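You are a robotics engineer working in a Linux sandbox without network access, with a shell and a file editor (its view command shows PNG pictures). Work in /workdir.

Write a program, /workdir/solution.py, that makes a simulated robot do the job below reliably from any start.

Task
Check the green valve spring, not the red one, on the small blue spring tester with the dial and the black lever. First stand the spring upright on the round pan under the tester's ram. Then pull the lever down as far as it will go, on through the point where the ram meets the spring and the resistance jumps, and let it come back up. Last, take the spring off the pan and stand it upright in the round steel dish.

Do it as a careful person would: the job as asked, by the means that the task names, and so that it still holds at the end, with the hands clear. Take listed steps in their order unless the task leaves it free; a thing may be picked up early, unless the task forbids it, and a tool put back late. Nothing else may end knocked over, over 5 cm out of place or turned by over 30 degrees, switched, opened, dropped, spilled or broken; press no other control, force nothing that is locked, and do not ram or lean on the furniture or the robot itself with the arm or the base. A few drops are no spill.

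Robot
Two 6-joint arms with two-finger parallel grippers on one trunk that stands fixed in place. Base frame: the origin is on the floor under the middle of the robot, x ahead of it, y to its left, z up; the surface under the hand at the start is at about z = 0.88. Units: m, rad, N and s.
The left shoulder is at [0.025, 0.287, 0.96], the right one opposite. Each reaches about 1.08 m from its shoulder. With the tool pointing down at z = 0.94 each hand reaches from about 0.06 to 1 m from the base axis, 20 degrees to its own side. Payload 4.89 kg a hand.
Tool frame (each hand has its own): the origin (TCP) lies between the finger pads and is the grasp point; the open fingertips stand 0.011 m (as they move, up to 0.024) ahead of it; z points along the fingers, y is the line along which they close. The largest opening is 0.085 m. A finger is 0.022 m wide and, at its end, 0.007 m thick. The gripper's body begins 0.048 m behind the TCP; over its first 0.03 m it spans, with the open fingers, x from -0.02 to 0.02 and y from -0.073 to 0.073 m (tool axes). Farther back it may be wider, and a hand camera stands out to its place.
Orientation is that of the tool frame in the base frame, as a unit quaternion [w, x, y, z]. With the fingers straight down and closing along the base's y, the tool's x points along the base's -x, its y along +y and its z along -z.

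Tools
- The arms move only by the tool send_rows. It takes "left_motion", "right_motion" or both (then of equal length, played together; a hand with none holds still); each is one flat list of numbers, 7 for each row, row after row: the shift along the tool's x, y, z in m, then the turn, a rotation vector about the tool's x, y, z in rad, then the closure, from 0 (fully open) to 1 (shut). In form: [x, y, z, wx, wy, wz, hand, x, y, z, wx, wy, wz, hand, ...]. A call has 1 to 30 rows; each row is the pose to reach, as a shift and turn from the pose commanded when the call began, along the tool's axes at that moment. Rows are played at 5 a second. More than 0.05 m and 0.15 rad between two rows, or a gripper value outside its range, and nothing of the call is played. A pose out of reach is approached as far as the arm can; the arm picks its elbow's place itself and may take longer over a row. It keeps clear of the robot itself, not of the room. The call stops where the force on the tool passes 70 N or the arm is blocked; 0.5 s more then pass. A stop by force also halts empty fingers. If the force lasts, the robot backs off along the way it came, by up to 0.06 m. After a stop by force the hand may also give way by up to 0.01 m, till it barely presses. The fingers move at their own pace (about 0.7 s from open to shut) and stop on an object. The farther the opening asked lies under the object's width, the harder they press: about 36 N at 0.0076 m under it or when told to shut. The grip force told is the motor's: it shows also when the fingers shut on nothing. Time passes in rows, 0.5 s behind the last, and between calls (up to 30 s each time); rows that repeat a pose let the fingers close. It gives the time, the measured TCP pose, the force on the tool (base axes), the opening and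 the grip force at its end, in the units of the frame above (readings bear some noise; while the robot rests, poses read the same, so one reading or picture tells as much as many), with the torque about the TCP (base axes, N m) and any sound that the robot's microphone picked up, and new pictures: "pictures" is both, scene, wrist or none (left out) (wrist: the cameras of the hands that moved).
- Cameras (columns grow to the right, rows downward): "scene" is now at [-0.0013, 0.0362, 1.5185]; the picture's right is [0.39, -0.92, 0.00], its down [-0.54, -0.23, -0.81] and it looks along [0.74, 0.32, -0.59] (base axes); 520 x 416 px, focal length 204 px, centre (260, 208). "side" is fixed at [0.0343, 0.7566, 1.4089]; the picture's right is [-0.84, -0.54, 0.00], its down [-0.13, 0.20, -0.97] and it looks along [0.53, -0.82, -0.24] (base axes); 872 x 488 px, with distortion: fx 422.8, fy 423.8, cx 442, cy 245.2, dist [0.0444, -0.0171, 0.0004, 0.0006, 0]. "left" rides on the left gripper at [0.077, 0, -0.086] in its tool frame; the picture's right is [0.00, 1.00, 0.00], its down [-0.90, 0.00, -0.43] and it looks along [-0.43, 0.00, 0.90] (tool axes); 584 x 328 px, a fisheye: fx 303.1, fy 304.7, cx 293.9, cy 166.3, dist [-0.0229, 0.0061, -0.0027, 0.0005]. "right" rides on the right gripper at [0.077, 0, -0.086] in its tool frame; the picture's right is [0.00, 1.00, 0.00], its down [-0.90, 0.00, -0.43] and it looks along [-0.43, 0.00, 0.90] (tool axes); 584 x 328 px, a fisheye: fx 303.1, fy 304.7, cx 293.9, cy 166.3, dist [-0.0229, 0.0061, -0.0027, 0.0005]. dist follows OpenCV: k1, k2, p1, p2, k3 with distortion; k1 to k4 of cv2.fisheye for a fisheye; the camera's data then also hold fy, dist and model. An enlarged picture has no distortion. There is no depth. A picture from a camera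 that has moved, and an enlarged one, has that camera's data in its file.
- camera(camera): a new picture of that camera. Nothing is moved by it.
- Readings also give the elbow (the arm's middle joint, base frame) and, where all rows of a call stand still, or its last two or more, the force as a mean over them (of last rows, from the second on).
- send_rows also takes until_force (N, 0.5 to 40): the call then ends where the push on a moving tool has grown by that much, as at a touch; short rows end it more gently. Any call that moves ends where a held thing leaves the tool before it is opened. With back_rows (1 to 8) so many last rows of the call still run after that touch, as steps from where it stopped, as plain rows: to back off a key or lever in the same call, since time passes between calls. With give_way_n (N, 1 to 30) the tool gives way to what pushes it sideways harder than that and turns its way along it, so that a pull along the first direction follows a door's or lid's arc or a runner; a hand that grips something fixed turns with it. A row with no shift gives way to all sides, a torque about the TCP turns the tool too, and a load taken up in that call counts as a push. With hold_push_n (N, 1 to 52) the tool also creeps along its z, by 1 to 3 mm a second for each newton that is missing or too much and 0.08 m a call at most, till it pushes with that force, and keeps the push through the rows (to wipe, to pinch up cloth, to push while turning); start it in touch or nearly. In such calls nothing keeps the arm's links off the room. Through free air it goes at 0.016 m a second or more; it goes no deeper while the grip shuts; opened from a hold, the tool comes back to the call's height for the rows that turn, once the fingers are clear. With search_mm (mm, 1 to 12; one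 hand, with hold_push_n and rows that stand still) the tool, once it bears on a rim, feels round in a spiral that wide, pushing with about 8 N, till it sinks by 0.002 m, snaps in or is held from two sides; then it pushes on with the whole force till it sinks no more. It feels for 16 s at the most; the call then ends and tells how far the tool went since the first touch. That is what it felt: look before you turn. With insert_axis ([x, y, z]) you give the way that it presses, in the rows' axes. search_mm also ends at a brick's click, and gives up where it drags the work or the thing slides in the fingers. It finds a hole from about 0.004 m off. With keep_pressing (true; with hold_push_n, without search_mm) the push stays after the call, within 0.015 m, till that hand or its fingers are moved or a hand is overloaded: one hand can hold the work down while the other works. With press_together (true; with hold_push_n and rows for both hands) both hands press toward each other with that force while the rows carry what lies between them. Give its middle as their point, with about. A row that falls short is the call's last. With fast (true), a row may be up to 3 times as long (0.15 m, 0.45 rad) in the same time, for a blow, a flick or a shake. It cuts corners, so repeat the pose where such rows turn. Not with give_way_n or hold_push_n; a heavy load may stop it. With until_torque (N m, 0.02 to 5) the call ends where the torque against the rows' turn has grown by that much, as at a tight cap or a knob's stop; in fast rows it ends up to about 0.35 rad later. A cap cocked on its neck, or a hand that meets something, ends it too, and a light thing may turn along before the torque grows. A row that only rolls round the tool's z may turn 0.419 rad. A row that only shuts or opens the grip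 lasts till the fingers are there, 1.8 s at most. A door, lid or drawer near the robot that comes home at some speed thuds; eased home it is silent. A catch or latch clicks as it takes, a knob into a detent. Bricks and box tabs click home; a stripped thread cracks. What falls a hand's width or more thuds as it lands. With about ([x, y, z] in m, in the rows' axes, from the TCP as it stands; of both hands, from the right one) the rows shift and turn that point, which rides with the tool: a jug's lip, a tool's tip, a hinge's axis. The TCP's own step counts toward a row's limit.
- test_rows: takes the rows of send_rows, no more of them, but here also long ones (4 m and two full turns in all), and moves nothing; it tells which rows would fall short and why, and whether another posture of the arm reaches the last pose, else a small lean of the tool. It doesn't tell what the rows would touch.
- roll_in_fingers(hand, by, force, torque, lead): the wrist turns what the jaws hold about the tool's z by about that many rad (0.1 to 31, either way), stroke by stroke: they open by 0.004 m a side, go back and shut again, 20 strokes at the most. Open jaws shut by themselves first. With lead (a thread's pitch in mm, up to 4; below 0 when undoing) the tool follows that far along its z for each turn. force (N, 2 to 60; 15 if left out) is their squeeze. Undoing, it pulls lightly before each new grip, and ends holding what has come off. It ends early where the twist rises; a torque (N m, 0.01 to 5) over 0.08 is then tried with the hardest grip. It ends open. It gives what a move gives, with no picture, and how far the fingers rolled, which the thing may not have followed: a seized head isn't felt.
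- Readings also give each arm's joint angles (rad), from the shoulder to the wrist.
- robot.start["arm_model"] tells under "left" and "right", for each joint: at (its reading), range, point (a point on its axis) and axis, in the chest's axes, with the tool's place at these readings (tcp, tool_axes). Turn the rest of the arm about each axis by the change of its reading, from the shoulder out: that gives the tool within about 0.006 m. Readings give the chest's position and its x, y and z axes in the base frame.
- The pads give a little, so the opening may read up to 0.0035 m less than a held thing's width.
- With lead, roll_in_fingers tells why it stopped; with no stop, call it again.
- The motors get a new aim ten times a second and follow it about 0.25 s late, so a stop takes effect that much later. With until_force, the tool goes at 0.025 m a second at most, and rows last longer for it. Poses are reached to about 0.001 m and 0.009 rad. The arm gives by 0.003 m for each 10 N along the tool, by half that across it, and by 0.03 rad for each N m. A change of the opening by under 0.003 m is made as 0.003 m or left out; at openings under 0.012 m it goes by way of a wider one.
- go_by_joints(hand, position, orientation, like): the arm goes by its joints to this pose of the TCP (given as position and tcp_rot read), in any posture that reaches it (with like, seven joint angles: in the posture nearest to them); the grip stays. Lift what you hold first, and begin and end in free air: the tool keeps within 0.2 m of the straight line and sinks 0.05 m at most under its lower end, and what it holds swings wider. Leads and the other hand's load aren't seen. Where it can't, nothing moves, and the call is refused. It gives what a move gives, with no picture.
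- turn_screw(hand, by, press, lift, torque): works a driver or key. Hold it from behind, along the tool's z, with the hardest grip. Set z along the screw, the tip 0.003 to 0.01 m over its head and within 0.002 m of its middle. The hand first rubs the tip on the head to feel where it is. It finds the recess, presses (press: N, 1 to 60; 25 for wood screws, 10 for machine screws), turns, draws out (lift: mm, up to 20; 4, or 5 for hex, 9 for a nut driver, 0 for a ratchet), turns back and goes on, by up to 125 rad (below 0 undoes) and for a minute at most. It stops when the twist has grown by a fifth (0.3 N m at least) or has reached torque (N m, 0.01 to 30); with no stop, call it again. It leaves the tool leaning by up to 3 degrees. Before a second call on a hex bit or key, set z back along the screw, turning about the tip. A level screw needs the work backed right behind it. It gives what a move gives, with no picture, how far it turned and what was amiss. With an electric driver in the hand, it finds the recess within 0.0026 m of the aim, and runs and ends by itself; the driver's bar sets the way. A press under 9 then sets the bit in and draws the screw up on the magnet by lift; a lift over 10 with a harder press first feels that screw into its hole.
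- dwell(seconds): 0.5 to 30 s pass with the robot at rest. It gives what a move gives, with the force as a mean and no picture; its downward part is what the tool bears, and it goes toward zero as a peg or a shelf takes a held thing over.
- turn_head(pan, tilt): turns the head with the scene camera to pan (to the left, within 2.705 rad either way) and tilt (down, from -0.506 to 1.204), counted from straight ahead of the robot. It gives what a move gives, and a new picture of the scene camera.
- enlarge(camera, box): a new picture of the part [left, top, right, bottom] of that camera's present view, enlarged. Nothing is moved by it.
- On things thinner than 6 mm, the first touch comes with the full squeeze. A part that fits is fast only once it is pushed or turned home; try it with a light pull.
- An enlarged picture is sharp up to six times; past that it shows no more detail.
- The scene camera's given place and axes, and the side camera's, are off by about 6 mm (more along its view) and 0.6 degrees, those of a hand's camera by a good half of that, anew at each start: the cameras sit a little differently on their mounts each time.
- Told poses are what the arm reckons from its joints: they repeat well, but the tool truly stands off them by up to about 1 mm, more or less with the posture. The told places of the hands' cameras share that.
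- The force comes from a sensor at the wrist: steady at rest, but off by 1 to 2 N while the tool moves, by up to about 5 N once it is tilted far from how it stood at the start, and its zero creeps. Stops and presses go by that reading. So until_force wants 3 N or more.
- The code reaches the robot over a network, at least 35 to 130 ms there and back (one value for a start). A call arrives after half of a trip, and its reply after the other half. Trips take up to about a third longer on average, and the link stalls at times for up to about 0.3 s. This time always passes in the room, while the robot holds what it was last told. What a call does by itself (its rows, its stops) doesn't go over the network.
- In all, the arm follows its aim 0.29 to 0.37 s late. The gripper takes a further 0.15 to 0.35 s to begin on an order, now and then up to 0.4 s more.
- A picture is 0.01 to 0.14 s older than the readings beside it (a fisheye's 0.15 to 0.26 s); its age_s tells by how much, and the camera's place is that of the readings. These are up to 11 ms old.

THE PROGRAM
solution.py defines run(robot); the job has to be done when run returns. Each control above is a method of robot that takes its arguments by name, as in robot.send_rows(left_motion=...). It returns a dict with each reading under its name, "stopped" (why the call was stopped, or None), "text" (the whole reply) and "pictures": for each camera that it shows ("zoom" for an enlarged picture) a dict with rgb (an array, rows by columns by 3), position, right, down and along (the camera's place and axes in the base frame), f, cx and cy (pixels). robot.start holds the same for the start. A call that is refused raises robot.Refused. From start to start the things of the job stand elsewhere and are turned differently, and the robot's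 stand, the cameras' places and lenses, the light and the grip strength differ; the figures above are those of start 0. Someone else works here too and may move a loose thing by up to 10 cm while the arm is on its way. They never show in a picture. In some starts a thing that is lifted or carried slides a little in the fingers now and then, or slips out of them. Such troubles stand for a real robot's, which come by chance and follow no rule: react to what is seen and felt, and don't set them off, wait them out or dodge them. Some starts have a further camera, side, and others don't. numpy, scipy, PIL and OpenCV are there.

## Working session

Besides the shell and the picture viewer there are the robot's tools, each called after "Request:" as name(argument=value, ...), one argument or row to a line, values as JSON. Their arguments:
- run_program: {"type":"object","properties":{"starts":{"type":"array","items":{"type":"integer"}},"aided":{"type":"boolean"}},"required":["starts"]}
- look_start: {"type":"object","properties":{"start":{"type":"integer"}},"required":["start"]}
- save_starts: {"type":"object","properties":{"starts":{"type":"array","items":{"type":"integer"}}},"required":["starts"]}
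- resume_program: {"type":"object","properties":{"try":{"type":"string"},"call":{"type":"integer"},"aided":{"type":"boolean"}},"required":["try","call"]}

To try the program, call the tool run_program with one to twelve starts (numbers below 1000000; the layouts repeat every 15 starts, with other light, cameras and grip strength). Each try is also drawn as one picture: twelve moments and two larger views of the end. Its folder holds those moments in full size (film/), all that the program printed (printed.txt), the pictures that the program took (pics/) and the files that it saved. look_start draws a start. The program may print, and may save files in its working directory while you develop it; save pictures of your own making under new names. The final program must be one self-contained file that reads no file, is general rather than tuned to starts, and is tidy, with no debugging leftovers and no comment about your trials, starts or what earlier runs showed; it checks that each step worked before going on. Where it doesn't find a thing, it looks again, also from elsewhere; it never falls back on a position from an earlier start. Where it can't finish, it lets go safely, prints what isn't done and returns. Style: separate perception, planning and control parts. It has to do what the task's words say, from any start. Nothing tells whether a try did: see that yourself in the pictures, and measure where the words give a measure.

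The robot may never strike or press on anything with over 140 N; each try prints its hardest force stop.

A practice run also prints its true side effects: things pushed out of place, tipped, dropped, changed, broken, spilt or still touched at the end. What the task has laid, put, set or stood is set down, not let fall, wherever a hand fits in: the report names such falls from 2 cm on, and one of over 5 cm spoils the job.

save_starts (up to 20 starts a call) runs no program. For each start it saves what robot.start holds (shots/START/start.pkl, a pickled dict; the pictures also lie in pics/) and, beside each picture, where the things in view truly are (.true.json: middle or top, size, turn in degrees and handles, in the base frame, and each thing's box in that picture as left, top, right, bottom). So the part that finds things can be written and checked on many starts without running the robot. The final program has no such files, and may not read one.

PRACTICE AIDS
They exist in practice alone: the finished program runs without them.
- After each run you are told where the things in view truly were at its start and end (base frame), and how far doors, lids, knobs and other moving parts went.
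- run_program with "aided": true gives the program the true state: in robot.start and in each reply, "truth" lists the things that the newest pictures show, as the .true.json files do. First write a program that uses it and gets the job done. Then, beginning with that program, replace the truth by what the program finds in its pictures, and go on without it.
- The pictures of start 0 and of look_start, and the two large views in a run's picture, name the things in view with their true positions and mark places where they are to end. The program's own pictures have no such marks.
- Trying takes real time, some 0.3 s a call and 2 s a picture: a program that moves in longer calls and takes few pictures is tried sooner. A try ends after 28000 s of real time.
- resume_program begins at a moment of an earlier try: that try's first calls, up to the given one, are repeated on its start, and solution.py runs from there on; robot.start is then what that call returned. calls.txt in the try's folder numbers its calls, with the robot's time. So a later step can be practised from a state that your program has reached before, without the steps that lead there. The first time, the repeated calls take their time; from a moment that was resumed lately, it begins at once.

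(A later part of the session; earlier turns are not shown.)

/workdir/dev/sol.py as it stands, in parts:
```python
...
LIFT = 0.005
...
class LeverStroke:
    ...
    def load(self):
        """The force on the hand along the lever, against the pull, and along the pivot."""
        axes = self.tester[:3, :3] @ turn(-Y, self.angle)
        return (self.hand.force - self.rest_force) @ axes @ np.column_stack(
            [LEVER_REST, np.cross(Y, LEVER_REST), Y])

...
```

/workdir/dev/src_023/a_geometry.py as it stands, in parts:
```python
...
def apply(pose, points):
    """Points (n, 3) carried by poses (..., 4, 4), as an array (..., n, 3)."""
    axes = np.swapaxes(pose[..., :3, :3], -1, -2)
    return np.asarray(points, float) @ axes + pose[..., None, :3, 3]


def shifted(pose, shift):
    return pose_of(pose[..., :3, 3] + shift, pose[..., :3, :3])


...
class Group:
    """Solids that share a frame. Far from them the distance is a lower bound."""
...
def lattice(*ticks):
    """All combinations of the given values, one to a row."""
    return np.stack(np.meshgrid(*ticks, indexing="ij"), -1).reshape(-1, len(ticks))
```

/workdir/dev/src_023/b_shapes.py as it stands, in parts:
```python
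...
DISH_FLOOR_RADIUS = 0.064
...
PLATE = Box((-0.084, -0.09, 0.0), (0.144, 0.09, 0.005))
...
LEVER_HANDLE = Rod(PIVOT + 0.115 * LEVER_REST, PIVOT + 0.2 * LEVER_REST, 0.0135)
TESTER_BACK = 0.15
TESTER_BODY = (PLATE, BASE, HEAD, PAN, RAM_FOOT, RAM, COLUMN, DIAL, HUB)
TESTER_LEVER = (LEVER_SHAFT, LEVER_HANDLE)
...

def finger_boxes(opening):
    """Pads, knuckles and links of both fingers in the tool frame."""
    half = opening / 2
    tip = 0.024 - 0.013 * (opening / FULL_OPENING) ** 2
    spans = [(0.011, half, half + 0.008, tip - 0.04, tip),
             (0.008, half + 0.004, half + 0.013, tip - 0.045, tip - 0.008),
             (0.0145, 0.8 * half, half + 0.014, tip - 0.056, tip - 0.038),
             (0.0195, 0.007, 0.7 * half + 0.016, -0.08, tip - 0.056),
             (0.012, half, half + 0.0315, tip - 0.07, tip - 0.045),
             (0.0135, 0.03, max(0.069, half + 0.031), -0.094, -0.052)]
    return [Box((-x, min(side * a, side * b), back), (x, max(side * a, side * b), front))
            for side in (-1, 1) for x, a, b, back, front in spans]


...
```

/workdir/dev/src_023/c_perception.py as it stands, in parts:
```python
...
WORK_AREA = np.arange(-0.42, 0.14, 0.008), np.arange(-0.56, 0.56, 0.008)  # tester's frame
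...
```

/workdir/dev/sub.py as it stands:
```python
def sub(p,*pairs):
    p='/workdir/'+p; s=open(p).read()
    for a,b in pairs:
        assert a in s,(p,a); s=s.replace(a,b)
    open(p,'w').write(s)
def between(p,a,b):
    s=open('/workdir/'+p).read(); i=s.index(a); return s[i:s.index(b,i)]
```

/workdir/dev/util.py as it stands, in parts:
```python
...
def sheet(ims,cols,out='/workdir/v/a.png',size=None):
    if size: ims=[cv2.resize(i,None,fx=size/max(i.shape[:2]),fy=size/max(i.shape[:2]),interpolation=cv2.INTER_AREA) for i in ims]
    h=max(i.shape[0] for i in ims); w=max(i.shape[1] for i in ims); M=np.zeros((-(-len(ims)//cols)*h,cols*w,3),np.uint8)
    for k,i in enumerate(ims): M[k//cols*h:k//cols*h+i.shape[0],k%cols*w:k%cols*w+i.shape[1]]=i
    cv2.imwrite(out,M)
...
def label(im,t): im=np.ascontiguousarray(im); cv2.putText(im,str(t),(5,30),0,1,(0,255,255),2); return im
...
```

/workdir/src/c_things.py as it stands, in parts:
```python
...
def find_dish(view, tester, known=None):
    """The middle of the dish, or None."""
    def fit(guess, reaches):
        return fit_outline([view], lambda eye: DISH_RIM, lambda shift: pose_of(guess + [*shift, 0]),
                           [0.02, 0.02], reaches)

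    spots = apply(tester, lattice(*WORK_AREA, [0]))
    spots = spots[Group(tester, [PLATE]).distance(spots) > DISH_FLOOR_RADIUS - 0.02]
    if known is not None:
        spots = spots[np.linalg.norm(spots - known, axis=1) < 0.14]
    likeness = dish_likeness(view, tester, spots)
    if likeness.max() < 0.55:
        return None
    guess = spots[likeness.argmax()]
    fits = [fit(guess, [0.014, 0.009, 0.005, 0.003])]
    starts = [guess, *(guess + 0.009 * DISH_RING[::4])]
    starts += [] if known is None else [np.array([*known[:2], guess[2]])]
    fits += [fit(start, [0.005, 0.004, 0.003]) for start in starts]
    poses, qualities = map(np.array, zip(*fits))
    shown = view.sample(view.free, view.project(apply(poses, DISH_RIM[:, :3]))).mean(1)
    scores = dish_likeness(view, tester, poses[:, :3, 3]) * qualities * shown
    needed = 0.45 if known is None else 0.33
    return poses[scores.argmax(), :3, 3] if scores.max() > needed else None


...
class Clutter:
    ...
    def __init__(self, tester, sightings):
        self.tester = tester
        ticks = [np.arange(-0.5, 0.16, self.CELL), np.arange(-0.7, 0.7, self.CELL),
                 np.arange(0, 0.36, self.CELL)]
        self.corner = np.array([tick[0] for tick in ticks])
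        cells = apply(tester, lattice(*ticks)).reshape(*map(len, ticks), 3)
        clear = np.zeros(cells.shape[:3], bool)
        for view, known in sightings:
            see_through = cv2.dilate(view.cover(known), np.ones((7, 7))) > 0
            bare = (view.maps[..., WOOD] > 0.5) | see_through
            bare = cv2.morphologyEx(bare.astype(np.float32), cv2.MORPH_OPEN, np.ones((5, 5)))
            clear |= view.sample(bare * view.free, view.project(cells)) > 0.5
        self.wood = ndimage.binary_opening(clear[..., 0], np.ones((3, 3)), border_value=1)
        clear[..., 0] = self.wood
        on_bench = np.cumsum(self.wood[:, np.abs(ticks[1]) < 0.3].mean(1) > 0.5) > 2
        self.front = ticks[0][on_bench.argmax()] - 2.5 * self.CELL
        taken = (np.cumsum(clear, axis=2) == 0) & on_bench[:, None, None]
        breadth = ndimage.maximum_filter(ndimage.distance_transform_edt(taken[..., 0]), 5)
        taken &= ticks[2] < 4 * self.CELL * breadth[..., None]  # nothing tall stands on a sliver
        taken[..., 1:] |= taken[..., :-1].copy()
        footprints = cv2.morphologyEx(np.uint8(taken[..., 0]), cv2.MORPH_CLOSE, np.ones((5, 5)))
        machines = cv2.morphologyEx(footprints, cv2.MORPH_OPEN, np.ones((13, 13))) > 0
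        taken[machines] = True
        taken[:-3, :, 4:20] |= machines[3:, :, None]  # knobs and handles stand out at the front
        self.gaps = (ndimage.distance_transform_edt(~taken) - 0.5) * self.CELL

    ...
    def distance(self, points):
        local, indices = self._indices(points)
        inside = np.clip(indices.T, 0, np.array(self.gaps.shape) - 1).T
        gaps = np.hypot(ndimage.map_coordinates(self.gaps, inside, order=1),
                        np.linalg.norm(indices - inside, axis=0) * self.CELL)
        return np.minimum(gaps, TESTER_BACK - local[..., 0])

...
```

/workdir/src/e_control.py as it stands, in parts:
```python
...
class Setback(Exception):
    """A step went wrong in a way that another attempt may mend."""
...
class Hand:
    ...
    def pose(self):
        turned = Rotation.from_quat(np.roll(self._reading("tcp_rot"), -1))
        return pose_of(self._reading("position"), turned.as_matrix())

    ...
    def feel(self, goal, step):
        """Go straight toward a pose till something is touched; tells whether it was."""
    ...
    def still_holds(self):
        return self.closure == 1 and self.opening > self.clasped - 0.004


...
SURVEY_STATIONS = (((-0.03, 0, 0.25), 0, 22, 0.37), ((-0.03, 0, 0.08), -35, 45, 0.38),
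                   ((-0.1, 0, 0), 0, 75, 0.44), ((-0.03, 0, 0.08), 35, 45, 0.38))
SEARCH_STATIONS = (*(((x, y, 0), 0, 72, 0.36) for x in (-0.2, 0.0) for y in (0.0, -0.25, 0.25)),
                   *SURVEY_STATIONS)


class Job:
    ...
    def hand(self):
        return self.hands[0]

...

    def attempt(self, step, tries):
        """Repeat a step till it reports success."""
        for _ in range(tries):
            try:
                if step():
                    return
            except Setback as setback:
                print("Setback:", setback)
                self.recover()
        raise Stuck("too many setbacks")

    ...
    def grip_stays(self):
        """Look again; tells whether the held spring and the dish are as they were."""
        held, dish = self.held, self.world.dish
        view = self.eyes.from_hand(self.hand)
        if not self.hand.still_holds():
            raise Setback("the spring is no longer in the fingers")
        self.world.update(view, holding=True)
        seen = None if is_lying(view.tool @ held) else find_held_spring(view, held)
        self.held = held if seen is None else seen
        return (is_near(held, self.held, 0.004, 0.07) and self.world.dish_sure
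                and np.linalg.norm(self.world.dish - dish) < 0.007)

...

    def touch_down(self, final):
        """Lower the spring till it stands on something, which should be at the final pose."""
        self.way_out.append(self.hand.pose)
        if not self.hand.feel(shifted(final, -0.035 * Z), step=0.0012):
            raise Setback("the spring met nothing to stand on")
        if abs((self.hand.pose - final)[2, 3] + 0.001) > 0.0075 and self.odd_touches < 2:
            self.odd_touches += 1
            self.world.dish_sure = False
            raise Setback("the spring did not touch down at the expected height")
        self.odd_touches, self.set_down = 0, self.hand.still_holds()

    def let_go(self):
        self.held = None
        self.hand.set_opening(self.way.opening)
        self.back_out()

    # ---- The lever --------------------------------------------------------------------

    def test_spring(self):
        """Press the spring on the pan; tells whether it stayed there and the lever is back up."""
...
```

View /workdir/v/a.png

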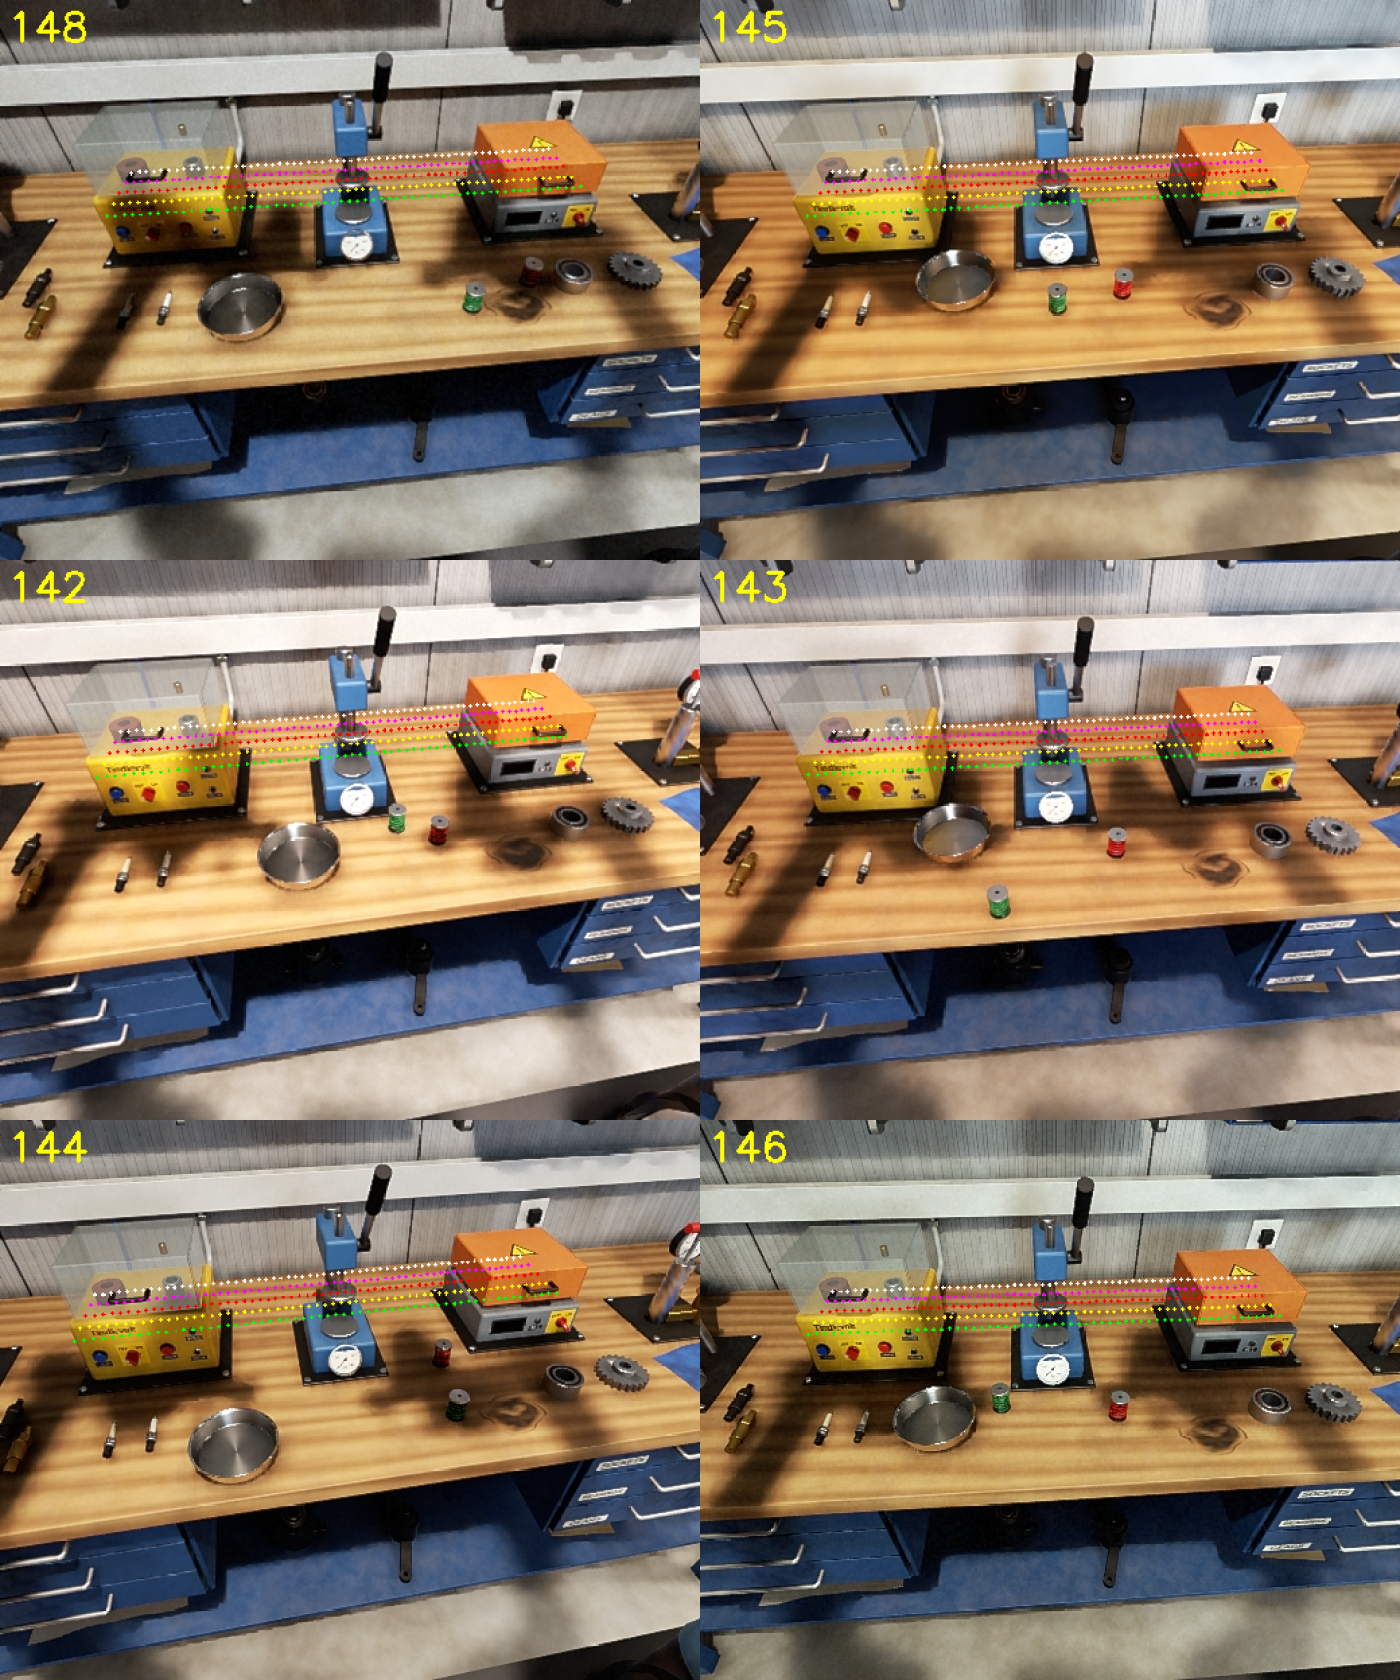

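```bash
cd /workdir; cp -r src dev/src_028; sed -n 1,30p src/c_perception.py; cat dev/p3.py; cat dev/sub.py; cat dbg.sh build.sh; cat dev/debug.py
```

```text
# ======================================================================================
# Perception
# ======================================================================================

BLUE, GREEN, RED, WOOD, STEEL, DARK, PLAIN = range(7)
MOUNT_CENTRE = pose_of(inverse(HAND_CAMERA)[:3, 3])  # a mount's turn leaves the fingers in place
MOUNT_SPREAD = (np.repeat([0.0004, 0.005], 3), np.repeat([0.006, 0.009], 3))  # hand, head
WORK_AREA = np.arange(-0.42, 0.14, 0.008), np.arange(-0.56, 0.56, 0.008)  # tester's frame


def in_work_area(point):
    return all(ticks[0] < value < ticks[-1] for ticks, value in zip(WORK_AREA, point))


def colour_maps(rgb, bench):
    """For every pixel, how much it looks like each of the colour classes (0 to 1).

    The picture's colour cast is judged from the given pixels, which mostly show the bench.
    """
    smooth = cv2.GaussianBlur(rgb.astype(np.float32), (0, 0), 0.8)
    red, green, blue = np.moveaxis(np.log(smooth + 6), -1, 0)
    light, warmth = (red + green) / 2, red - blue
    usual = np.interp(light, [2.4, 3.4, 4.4, 5.0, 5.3, 5.55], [0.7, 1.05, 0.9, 0.73, 0.55, 0.25])
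    warm = (warmth > 0.6 * usual) & (warmth < 2.1 * usual) & (red > green) & (light > 3.5)
    columns, rows = bench.T
    excess = (warmth - usual)[rows, columns][warm[rows, columns]]
    cast = np.clip(np.median(excess), -0.18, 0.22) if len(excess) > 50 else 0.08
    woodiness = warmth / np.maximum(usual + cast, 0.15)
    maps = np.zeros(rgb.shape[:2] + (PLAIN + 1,), np.float32)
    maps[..., BLUE] = ramp(-warmth, 0.2, 0.45) * ramp(blue - green, 0.0, 0.1)
from util import *
from multiprocessing import Pool
W=pickle.load(open('/workdir/dev/worlds.pkl','rb'))
def case(a):
    run,s,k=a; rng=np.random.default_rng(k+1000*s); w0,A=W[run]; w=replace(w0)
    name=min(A,key=lambda n:np.linalg.norm(A[n].points[0]-w.tester[:3,3])); names=[name]+[n for n in A if n!=name]
    while True:
        todish=rng.random()<.5; a=w0.dish if todish else w0.green[:3,3]
        p=a+(w.tester@[-.08,0,0,1]-[*a,1])[:3]*rng.random()+[*rng.normal(0,.06,2),0]
        st=rng.choice([0,1,1,1,2])
        if k>=100: st=1; todish=True; p=w0.dish+[*rng.uniform(-.05,.05,2),0]
        if k>=100 and np.linalg.norm(p-w0.dish)<.025: continue
        g=resting_poses(np.array([*p[:2],rng.uniform(0,6.28),st*np.pi/2]),w.tester,w.supports())
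        pts=apply(g,np.vstack([SPRING.skin(.005)]))
        if nearest(w.obstacles(),pts).min()>-.0015 and apply(inverse(w.tester),[p])[0][0]>-.345: break
    w.green=g; goals=dish_goals(w) if todish else pan_goals(w); log=[]; t=time.time(); q=np.array([.3,.1,1.8,.2,-1.8,0])
    failed={n:[] for n in A}; held=None
    def fail(n,way): failed[n].append(A[n].solve(way.poses[-1],A[n].flip_of(way.angles)))
    for i in range(12):
        if held is None:
            for n in names:
                o=A[[m for m in A if m!=n][0]]; pl=Planner(w,A[n],q,Balls(o.balls(PARKED),o.ball_radii),None,failed[n]); tr=pl.next_transfer(goals)
                if tr: break
            if not tr:
                for n in names:
                    o=A[[m for m in A if m!=n][0]]; pl=Planner(w,A[n],q,Balls(o.balls(PARKED),o.ball_radii),None,failed[n]); way,draw=pl.way_to_roll()
                    if way: break
                if not way or not pl.travel(way.angles,0): log.append('NONE'); break
                log.append('roll%d/%d'%(np.arcsin(-way.poses[-1][2,2])/DEG,way.worth*1e3)); w.green=shifted(w.green,draw*.4); continue
            if not pl.travel(tr.pick.angles,tr.pick.opening): log.append('np'); fail(n,tr.pick); continue
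            held=between_fingers(inverse(tr.pick.poses[-1])@w.green); log.append(n[0]+('E' if is_held_by_ends(held) else '')+'%d'%(tr.pick.opening*1e3))
            w.green=None; q=tr.pick.angles; tg=tr.goals
        pl=Planner(w,A[n],q,pl.robot[0],held,failed[n]); way=pl.way_to_unload(tg)
        if not way: log.append('NOUNLOAD'); break
        if not pl.travel(way.angles,grip_width(held)): log.append('np2'); fail(n,way); tg=goals; continue
        log[-1]+='x'*int(way.angles[4]*q[4]<0)
        w.green=way.poses[-1]@held; q=way.angles; held=None
        if (is_in_dish(w) if todish else is_on_pan(w)): log.append('ok'); break
    return s,k,st,apply(inverse(w.tester),[spring_middle(g)])[0].round(3),int(np.arctan2(g[1,2],g[0,2])/DEG),todish,log,round(time.time()-t),g
if __name__=='__main__':
    with Pool(os.cpu_count()) as P: R=P.map(case,[(s,s,k) for s in range(15) for k in range(int(sys.argv[1]))] if sys.argv[1].isdigit() else [(s,s,k) for s,k in eval(sys.argv[1])],1)
    for r in R:
        if r[6][-1]!='ok' or len(sys.argv)>2: print(*r[:-1])
    from collections import Counter
    print(Counter(len(r[6])-1 if r[6][-1]=='ok' else r[6][-1] for r in R),np.percentile([r[7] for r in R],[50,90,100]))
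    pickle.dump(R,open('/tmp/p3.pkl' if sys.argv[1].isdigit() else '/tmp/p3b.pkl','wb'))
def sub(p,*pairs):
    p='/workdir/'+p; s=open(p).read()
    for a,b in pairs:
        assert a in s,(p,a); s=s.replace(a,b)
    open(p,'w').write(s)
def between(p,a,b):
    s=open('/workdir/'+p).read(); i=s.index(a); return s[i:s.index(b,i)]
#!/bin/sh
cd /workdir && ./build.sh && cat dev/sol.py dev/debug.py > solution.py && python3 -c "import solution" && rm -rf __pycache__
#!/bin/sh
cat src/a_*.py src/b_*.py src/c_*.py $(ls src/d_*.py src/e_*.py src/f_*.py 2>/dev/null) > dev/sol.py


# ---- dev-only tracing ----
import pickle as _pk, time as _time, traceback as _tb
np.set_printoptions(precision=4, suppress=True, linewidth=170)
_S = dict(views=[], truth={}, job=None, n=0)
def _log(*a):
    j = _S['job']
    with open('log.txt', 'a') as f: _print('[%3d %5.1f]' % (_S['n'], j.hand.readings['clock'] if j else 0), *a, file=f)
_print = print
def print(*a, **k): _log(*a); _print(*a, **k)
def _wrap(cls, name, after=None, before=None):
    f = getattr(cls, name)
    def g(self, *a, **k):
        if before: before(self, *a, **k)
        t = _time.process_time(); r = f(self, *a, **k)
        if after: after(self, r, _time.process_time() - t, *a, **k)
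        return r
    setattr(cls, name, g)
class _Robot:
    def __init__(s, r): s._r = r; s.start = r.start; s.Refused = r.Refused
    def __getattr__(s, n):
        f = getattr(s._r, n)
        def g(**k):
            _S['n'] += 1; rep = f(**k)
            if rep.get('pictures'): _S['last_truth'] = rep.get('truth')
            if rep.get('stopped'): _log('STOP', rep['stopped'][:90])
            return rep
        return g
def _view_after(self, v, t, camera, box, **hand):
    v.n = _S['n']; v.truth = _S.get('last_truth') or []; j = _S['job']
    _S['views'].append(dict(n=v.n, camera=camera, wide=box is None, rgb=cv2.imencode('.png', v.rgb)[1], told=v.told, focal=v.focal, centre=v.centre, fisheye=v.fisheye, truth=v.truth, tool=j.hand.pose, opening=j.hand.opening, held=j.held, mount=self.mounts[camera].copy(), tester=j.world and j.world.tester, dish=j.world and j.world.dish, arms=[(a.centres, a.radii) for a in v.arms]))
_wrap(Eyes, '_view', _view_after)
def _err(v, name, p, key):
    c = [(p - np.array(t[key])) * 1e3 for t in getattr(v, 'truth', []) if t['name'] == name]
    return min(c, key=np.linalg.norm).round(1) if c else p.round(3)
_upd = World.update
def _update(self, v, holding=False):
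    d, r = self.dish, self.reds; ok = _upd(self, v, holding)
    _log(' see#%d' % getattr(v, 'n', -1), v.camera, 'G', (_err(v, 'valve spring', apply(self.green, [.017 * Z])[0], 'centre'), round(float(self.green[2, 2]))) if ok else '-',
         'R', _err(v, 'valve spring', apply(self.reds[-1], [.017 * Z])[0], 'centre') if self.reds is not r else '-', 'D', _err(v, 'parts dish', self.dish + .014 * Z, 'top') if self.dish is not d else '-' if self.dish_sure else 'UNSURE')
    return ok
World.update = _update
def _way(w): 
    if w is None: return None
    f = w.poses[-1]; return 'at %s z %s y %s open %.0f worth %.1f q5 %.1f' % (f[:3, 3].round(3), f[:3, 2].round(2), f[:3, 1].round(2), w.opening * 1e3, w.worth * 1e3, w.angles[4])
_wrap(Planner, 'next_transfer', lambda s, r, t, *a: _log('transfer %.1fs' % t, r and (_way(r.pick), r.direct)))
_wrap(Planner, 'way_to_unload', lambda s, r, t, *a: _log('unload %.1fs' % t, _way(r)))
_wrap(Planner, 'way_to_roll', lambda s, r, t, *a: _log('roll %.1fs' % t, _way(r[0]), r[1]))
_wrap(Planner, 'way_to_lever', lambda s, r, t, *a: _log('lever %.1fs' % t, _way(r)))
_wrap(Planner, 'travel', lambda s, r, t, goal, *a: _log('travel %.1fs' % t, goal.round(2), r and (len(r[0]), round(float(r[1].min()), 3))))
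def _survey(s, r, t):
    tr = [x for v in s.views for x in getattr(v, 'truth', []) if x['name'] == 'spring tester pan']; T = s.world.tester
    _log('survey', r, s.hand.name, 'tester', ((T[:3, 3] - [*tr[0]['top'][:2], .88]) * 1e3).round(1) if tr else T[:3, 3], 'yaw %.2f' % (np.arctan2(T[1, 0], T[0, 0]) / DEG), 'mount', s.eyes.mounts[s.hand.name])
_wrap(Job, 'survey', _survey)
def _held(s): 
    h = s.held; tr = [(apply(inverse(s.hand.pose), [t['centre']])[0] * 1e3).round(1) for t in _S.get('last_truth') or [] if t['name'] == 'valve spring']
    return 'c %s pitch %.1f' % ((apply(h, [.017 * Z])[0] * 1e3).round(1), np.arctan2(-h[2, 2], h[0, 2]) / DEG) + ' true %s' % tr[:1]
_wrap(Job, 'grip_stays', lambda s, r, t: _log('grip', r, _held(s), 'w', s.hand.opening))
_wrap(Hand, 'feel', lambda s, r, t, goal, **k: _log('feel', r, 'left %.1f' % ((s.pose[2, 3] - goal[2, 3]) * 1e3), 'F', s.force, 'T', s._reading('torque')))
_wrap(Hand, 'clasp', lambda s, r, t, w: _log('clasp', r, s.opening, s._reading('finger_force'), 'F', s.force))
_wrap(LeverStroke, 'turn_to', lambda s, r, t, *a: _log('  aim %.1f is %.1f' % (s.aim / DEG, s.angle / DEG), s.load.round(1), 'T', s.hand._reading('torque'), s.hand.opening))
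_fl = find_lever
def find_lever(*a):
    r = _fl(*a); _log('lever at', r and round(r / DEG, 1)); return r
_fm = fit_hand_mount
def fit_hand_mount(*a):
    r = _fm(*a); _log('pads', r[0][:3] * 1e3, round(r[1], 2)); return r
_fo = find_spring_by_outline
def find_spring_by_outline(*a):
    r = _fo(*a); _log('by outline', r is not None); return r
_fh = find_held_spring
def find_held_spring(*a):
    r = _fh(*a)
    if r is None: _log('HELD NOT SEEN')
    return r
_mv = Hand.play
def _move(s, poses, *a, **k):
    goal = poses[-1] if len(poses) else None
    try: _mv(s, poses, *a, **k)
    except Setback: _log('move miss', difference(s.pose, goal), s.force, s.angles, ''); raise
Hand.play = _move
_init = Job.__init__
def _job(self, robot): _init(self, robot); _S['job'] = self
Job.__init__ = _job
_run = run
def run(robot):
    if 'scene' not in (robot.start.get('pictures') or {}): robot.start['pictures'] = {c: robot.camera(camera=c)['pictures'][c] for c in ('scene', 'left', 'right')}
    try: _run(_Robot(robot))
    except Exception: _tb.print_exc(file=__import__('sys').stdout)
    finally:
        _pk.dump(_S['views'], open('views.pkl', 'wb')); _log('END')
```

```bash
cd /workdir/dev; cat > e1.py <<'E'
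from sub import *
sub('src/b_shapes.py',("TESTER_BACK = 0.15\n",""),
("def finger_boxes(opening):",'''def room_behind(height):
    """How far the hand may go behind the pan: less far higher up, where the wall bears things."""
    return np.interp(height, [0.18, 0.38], [0.31, 0.15])


def finger_boxes(opening):'''))
sub('src/c_perception.py',("np.arange(-0.42, 0.14, 0.008)","np.arange(-0.42, 0.33, 0.008)"))
sub('src/c_things.py',("np.arange(-0.5, 0.16, self.CELL)","np.arange(-0.5, 0.32, self.CELL)"),
("np.minimum(gaps, TESTER_BACK - local[..., 0])","np.minimum(gaps, room_behind(local[..., 2]) - local[..., 0])"),
("""    spots = apply(tester, lattice(*WORK_AREA, [0]))
    spots = spots[Group(tester, [PLATE]).distance(spots) > DISH_FLOOR_RADIUS - 0.02]
""","""    spots = lattice(*WORK_AREA, [0])
    roomy = (PLATE.distance(spots) > DISH_FLOOR_RADIUS - 0.02) & (spots[:, 0] < PLATE.high[0])
    spots = apply(tester, spots[roomy])
"""))
sub('src/e_control.py',
("""                   *SURVEY_STATIONS)
""","""                   *SURVEY_STATIONS, *(((0.17, y, 0), 0, 55, 0.36) for y in (-0.18, 0.18)))
"""),
("""    def attempt(self, step, tries):""",'''    def raise_way_out(self, rise):
        """Keep a spring that has sunk in the fingers clear of a rim that it was lifted over."""
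        _, corner, final = self.way.poses
        if self.way_out and rise > 0.004 and (corner - final)[2, 3] > 2 * LIFT:
            self.way_out = [shifted(pose, rise * Z) for pose in (*self.way_out, self.hand.pose)]

    def attempt(self, step, tries):'''),
("""        self.held = held if seen is None else seen
""","""        self.held = held if seen is None else seen
        self.raise_way_out((view.tool @ (held - self.held))[2, 3])
"""),
(between('src/e_control.py',"    def touch_down","    def let_go"),'''    def touch_down(self, final):
        """Lower the spring till it stands on something, which should be at the final pose."""
        def miss():
            return (self.hand.pose @ self.held - goal)[2, 3] + 0.001

        goal = final @ self.held
        self.way_out.append(self.hand.pose)
        if not self.hand.feel(shifted(final, -0.035 * Z), step=0.0012):
            raise Setback("the spring met nothing to stand on")
        if abs(miss()) > 0.0075:
            self.grip_stays()
        if abs(miss()) > 0.0075 and self.odd_touches < 2:
            self.odd_touches += 1
            self.world.dish_sure = False
            self.raise_way_out(miss())
            raise Setback("the spring did not touch down at the expected height")
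        self.odd_touches, self.set_down = 0, self.hand.still_holds()

'''))
E
python e1.py; cd ..; grep -n "class Box" -A22 src/a_geometry.py
```

```text
123:class Box:
124-    low: tuple
125-    high: tuple
126-
127-    def distance(self, points):
128-        gap = np.maximum(self.low - points, points - self.high)
129-        return np.linalg.norm(np.maximum(gap, 0), axis=-1) + np.minimum(gap.max(-1), 0)
130-
131-    def skin(self, step):
132-        """Points spread over the surface."""
133-        points = lattice(*[np.linspace(a, b, int((b - a) / step) + 2)
134-                           for a, b in zip(self.low, self.high)])
135-        return points[self.distance(points) > -1e-6]
136-
137-
138-@dataclass(frozen=True)
139-class Rod:
140-    """A cylinder between two points; with a bore it is a tube."""
141-    start: np.ndarray
142-    end: np.ndarray
143-    radius: float
144-    bore: float = 0.0
145-
```

```bash
cd /workdir; ./build.sh; grep -l "worlds.pkl','wb" dev/*.py; cat $(grep -l "worlds.pkl','wb" dev/*.py | tail -1); nproc
```

```text
dev/worlds.py
from util import *
from multiprocessing import Pool
RUNS={**{s:f'011_start{s}' for s in range(8)},**{s:f'015_start{s}' for s in (3,5,6,7,8,13)},**{s%15:f'016_start{s}' for s in (9,10,11,12,14,15,16,17,19)}}
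def one(s): return s,(run_world(RUNS[s])[0],arms(start(s)))
W=dict(Pool(2).map(one,range(15),1)); pickle.dump(W,open('worlds.pkl','wb'))
for s,(w,A) in W.items():
    L=lambda p:apply(inverse(w.tester),[p])[0][:2].round(3)
    print(s,'front %.3f'%w.clutter.front,'green',L(w.green[:3,3]),'dish',L(w.dish),'red',[L(r[:3,3]) for r in w.reds],'tester',w.tester[:2,3].round(2))
2
```

```bash
cd /workdir/dev; cp worlds.pkl worlds_old.pkl; time python worlds.py; python - <<'E'
from sub import *
sub('dev/p3.py',("        if k>=100: st=1;","        if k>=200: st=1; p=apply(w0.tester,[[rng.uniform(.03,.3),rng.uniform(-.3,.3),0]])[0]\n        elif k>=100: st=1;"),("if k>=100 and np","if 200>k>=100 and np"))
E
cat > b3.py <<'E'
from util import *
W=pickle.load(open('worlds.pkl','rb')); ims=[]
for s,(w,A) in W.items():
    g=w.clutter.gaps<0; h=g.sum(2); im=cv2.applyColorMap(np.uint8(h*7),cv2.COLORMAP_JET); im[h==0]=255
    ims.append(label(cv2.resize(im[::-1,::-1],None,fx=3,fy=3,interpolation=0),s))
sheet(ims,3)
E
python b3.py
```

```text
0 front -0.365 green [-0.126 -0.149] dish [-0.159  0.086] red [array([-0.203, -0.21 ])] tester [0.7 0.1]
1 front -0.365 green [-0.132 -0.093] dish [-0.165  0.17 ] red [array([-0.166, -0.178]), array([-0.025, -0.542])] tester [ 0.75 -0.05]
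2 front -0.365 green [-0.182 -0.079] dish [-0.166  0.062] red [array([-0.078, -0.209])] tester [ 0.76 -0.05]
3 front -0.375 green [-0.018 -0.122] dish [-0.211  0.128] red [array([-0.006, -0.209])] tester [ 0.76 -0.1 ]
4 front -0.365 green [-0.22 -0.11] dish [-0.169  0.017] red [array([-0.013, -0.209])] tester [ 0.76 -0.1 ]
5 front -0.365 green [-0.203 -0.195] dish [-0.101  0.179] red [array([-0.021, -0.209])] tester [0.7 0.1]
6 front -0.375 green [-0.087 -0.177] dish [-0.216  0.133] red [array([-0.231, -0.211]), array([-0.003,  0.436])] tester [ 0.57 -0.57]
7 front -0.375 green [-0.119 -0.073] dish [-0.191  0.123] red [array([-0.169, -0.147])] tester [ 0.76 -0.1 ]
8 front -0.365 green [-0.318  0.121] dish [-0.11   0.205] red [array([-0.167, -0.111])] tester [ 0.76 -0.05]
9 front -0.365 green [-0.21  -0.185] dish [-0.235  0.218] red [array([-0.06 , -0.209]), array([0.003, 0.456])] tester [ 0.76 -0.15]
10 front -0.365 green [-0.193  0.008] dish [-0.126  0.196] red [array([-0.165, -0.122])] tester [ 0.75 -0.05]
11 front -0.365 green [-0.127  0.107] dish [-0.174  0.224] red [array([-0.166, -0.123])] tester [ 0.76 -0.05]
12 front -0.365 green [-0.089 -0.27 ] dish [-0.205  0.136] red [array([-0.021, -0.568]), array([-0.168, -0.32 ])] tester [ 0.76 -0.05]
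13 front -0.375 green [-0.224 -0.207] dish [-0.198  0.22 ] red [array([-0.167, -0.337]), array([0.   , 0.452])] tester [ 0.76 -0.05]
14 front -0.365 green [-0.061 -0.13 ] dish [-0.234  0.197] red [array([-0.009, -0.208])] tester [ 0.76 -0.05]
real	3m1.621s
user	5m28.429s
sys	0m1.707s
```

View /workdir/v/a.png

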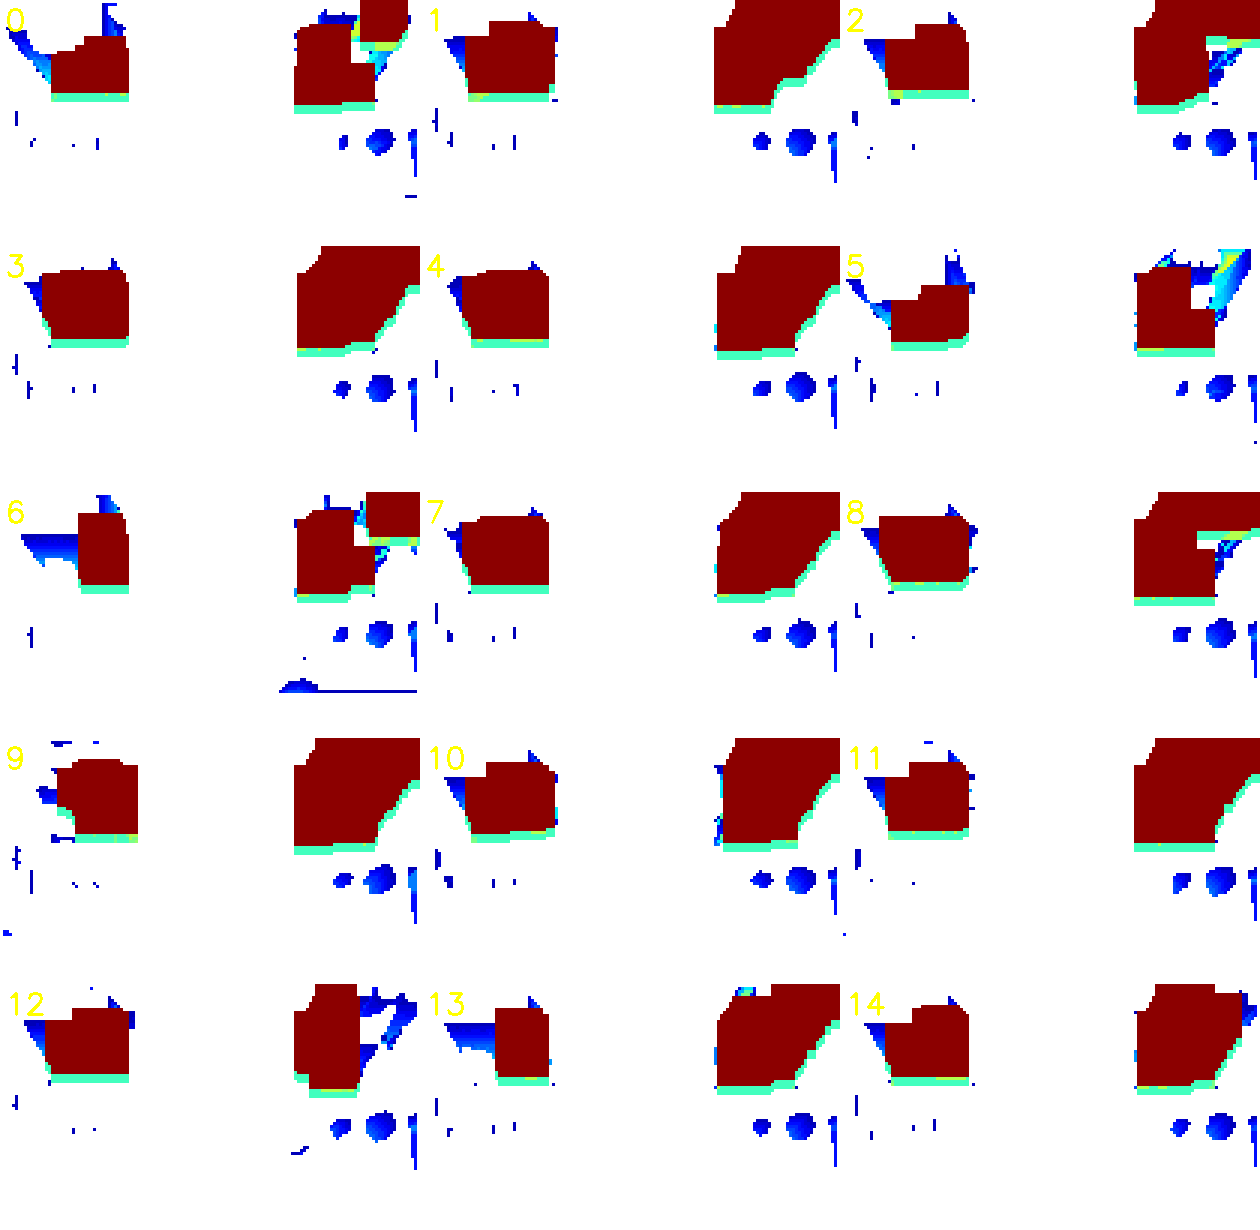

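```bash
cd /workdir/dev; time python p3.py "[(s,k) for s in range(15) for k in (200,201)]" v
```

```text
0 200 1 [0.179 0.016 0.018] 134 False ['NONE'] 15
0 201 1 [ 0.17  -0.209  0.018] -164 False ['NONE'] 19
1 200 1 [ 0.127 -0.114  0.018] -127 False ['NONE'] 19
1 201 1 [0.189 0.039 0.018] -1 True ['NONE'] 15
2 200 1 [ 0.217 -0.29   0.018] -50 True ['NONE'] 13
2 201 1 [ 0.272 -0.25   0.018] -66 False ['NONE'] 14
3 200 1 [ 0.176 -0.019  0.018] -28 False ['NONE'] 12
3 201 1 [0.067 0.283 0.018] 32 True ['NONE'] 12
4 200 1 [ 0.238 -0.014  0.018] -1 False ['NONE'] 12
4 201 1 [ 0.135 -0.293  0.018] -111 True ['NONE'] 11
5 200 1 [0.077 0.118 0.018] 47 True ['lE70', 'l56', 'np2', 'ok'] 20
5 201 1 [ 0.097 -0.233  0.018] 175 True ['NONE'] 19
6 200 1 [ 0.278 -0.107  0.018] -7 False ['NONE'] 5
6 201 1 [0.254 0.007 0.018] -128 True ['NONE'] 9
7 200 1 [0.175 0.06  0.018] -6 False ['NONE'] 10
7 201 1 [0.196 0.272 0.018] -112 False ['NONE'] 10
8 200 1 [ 0.257 -0.001  0.018] -1 True ['NONE'] 14
8 201 1 [ 0.206 -0.068  0.018] -29 False ['NONE'] 15
9 200 1 [ 0.06  -0.292  0.018] 178 False ['NONE'] 14
9 201 1 [0.108 0.043 0.088] -2 True ['NONE'] 19
10 200 1 [0.073 0.163 0.018] -87 True ['rE70', 'r56', 'ok'] 8
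10 201 1 [0.27  0.019 0.018] -149 True ['NONE'] 16
11 200 1 [0.155 0.136 0.018] -153 True ['NONE'] 21
11 201 1 [0.241 0.136 0.018] -140 False ['NONE'] 18
12 200 1 [ 0.076 -0.22   0.018] 29 True ['roll35/8', 'roll35/8', 'roll35/8', 'roll35/8', 'roll55/8', 'r56', 'r56', 'ok'] 115
12 201 1 [0.07  0.14  0.018] 37 False ['roll35/-1', 'roll35/1', 'l56', 'r56', 'ok'] 49
13 200 1 [0.103 0.176 0.018] 63 True ['roll35/0', 'roll35/6', 'roll35/6', 'roll35/6', 'roll35/7', 'roll35/0', 'roll35/4', 'l56', 'rE70', 'r56', 'ok'] 158
13 201 1 [ 0.243 -0.032  0.018] 91 False ['NONE'] 14
14 200 1 [0.214 0.229 0.018] 28 False ['NONE'] 14
14 201 1 [0.083 0.2   0.018] -150 False ['l56', 'r56', 'ok'] 17
Counter({'NONE': 24, 2: 2, 3: 1, 7: 1, 4: 1, 10: 1}) [ 14.5  23.8 158. ]
real	6m23.745s
user	10m45.656s
sys	0m30.864s
```

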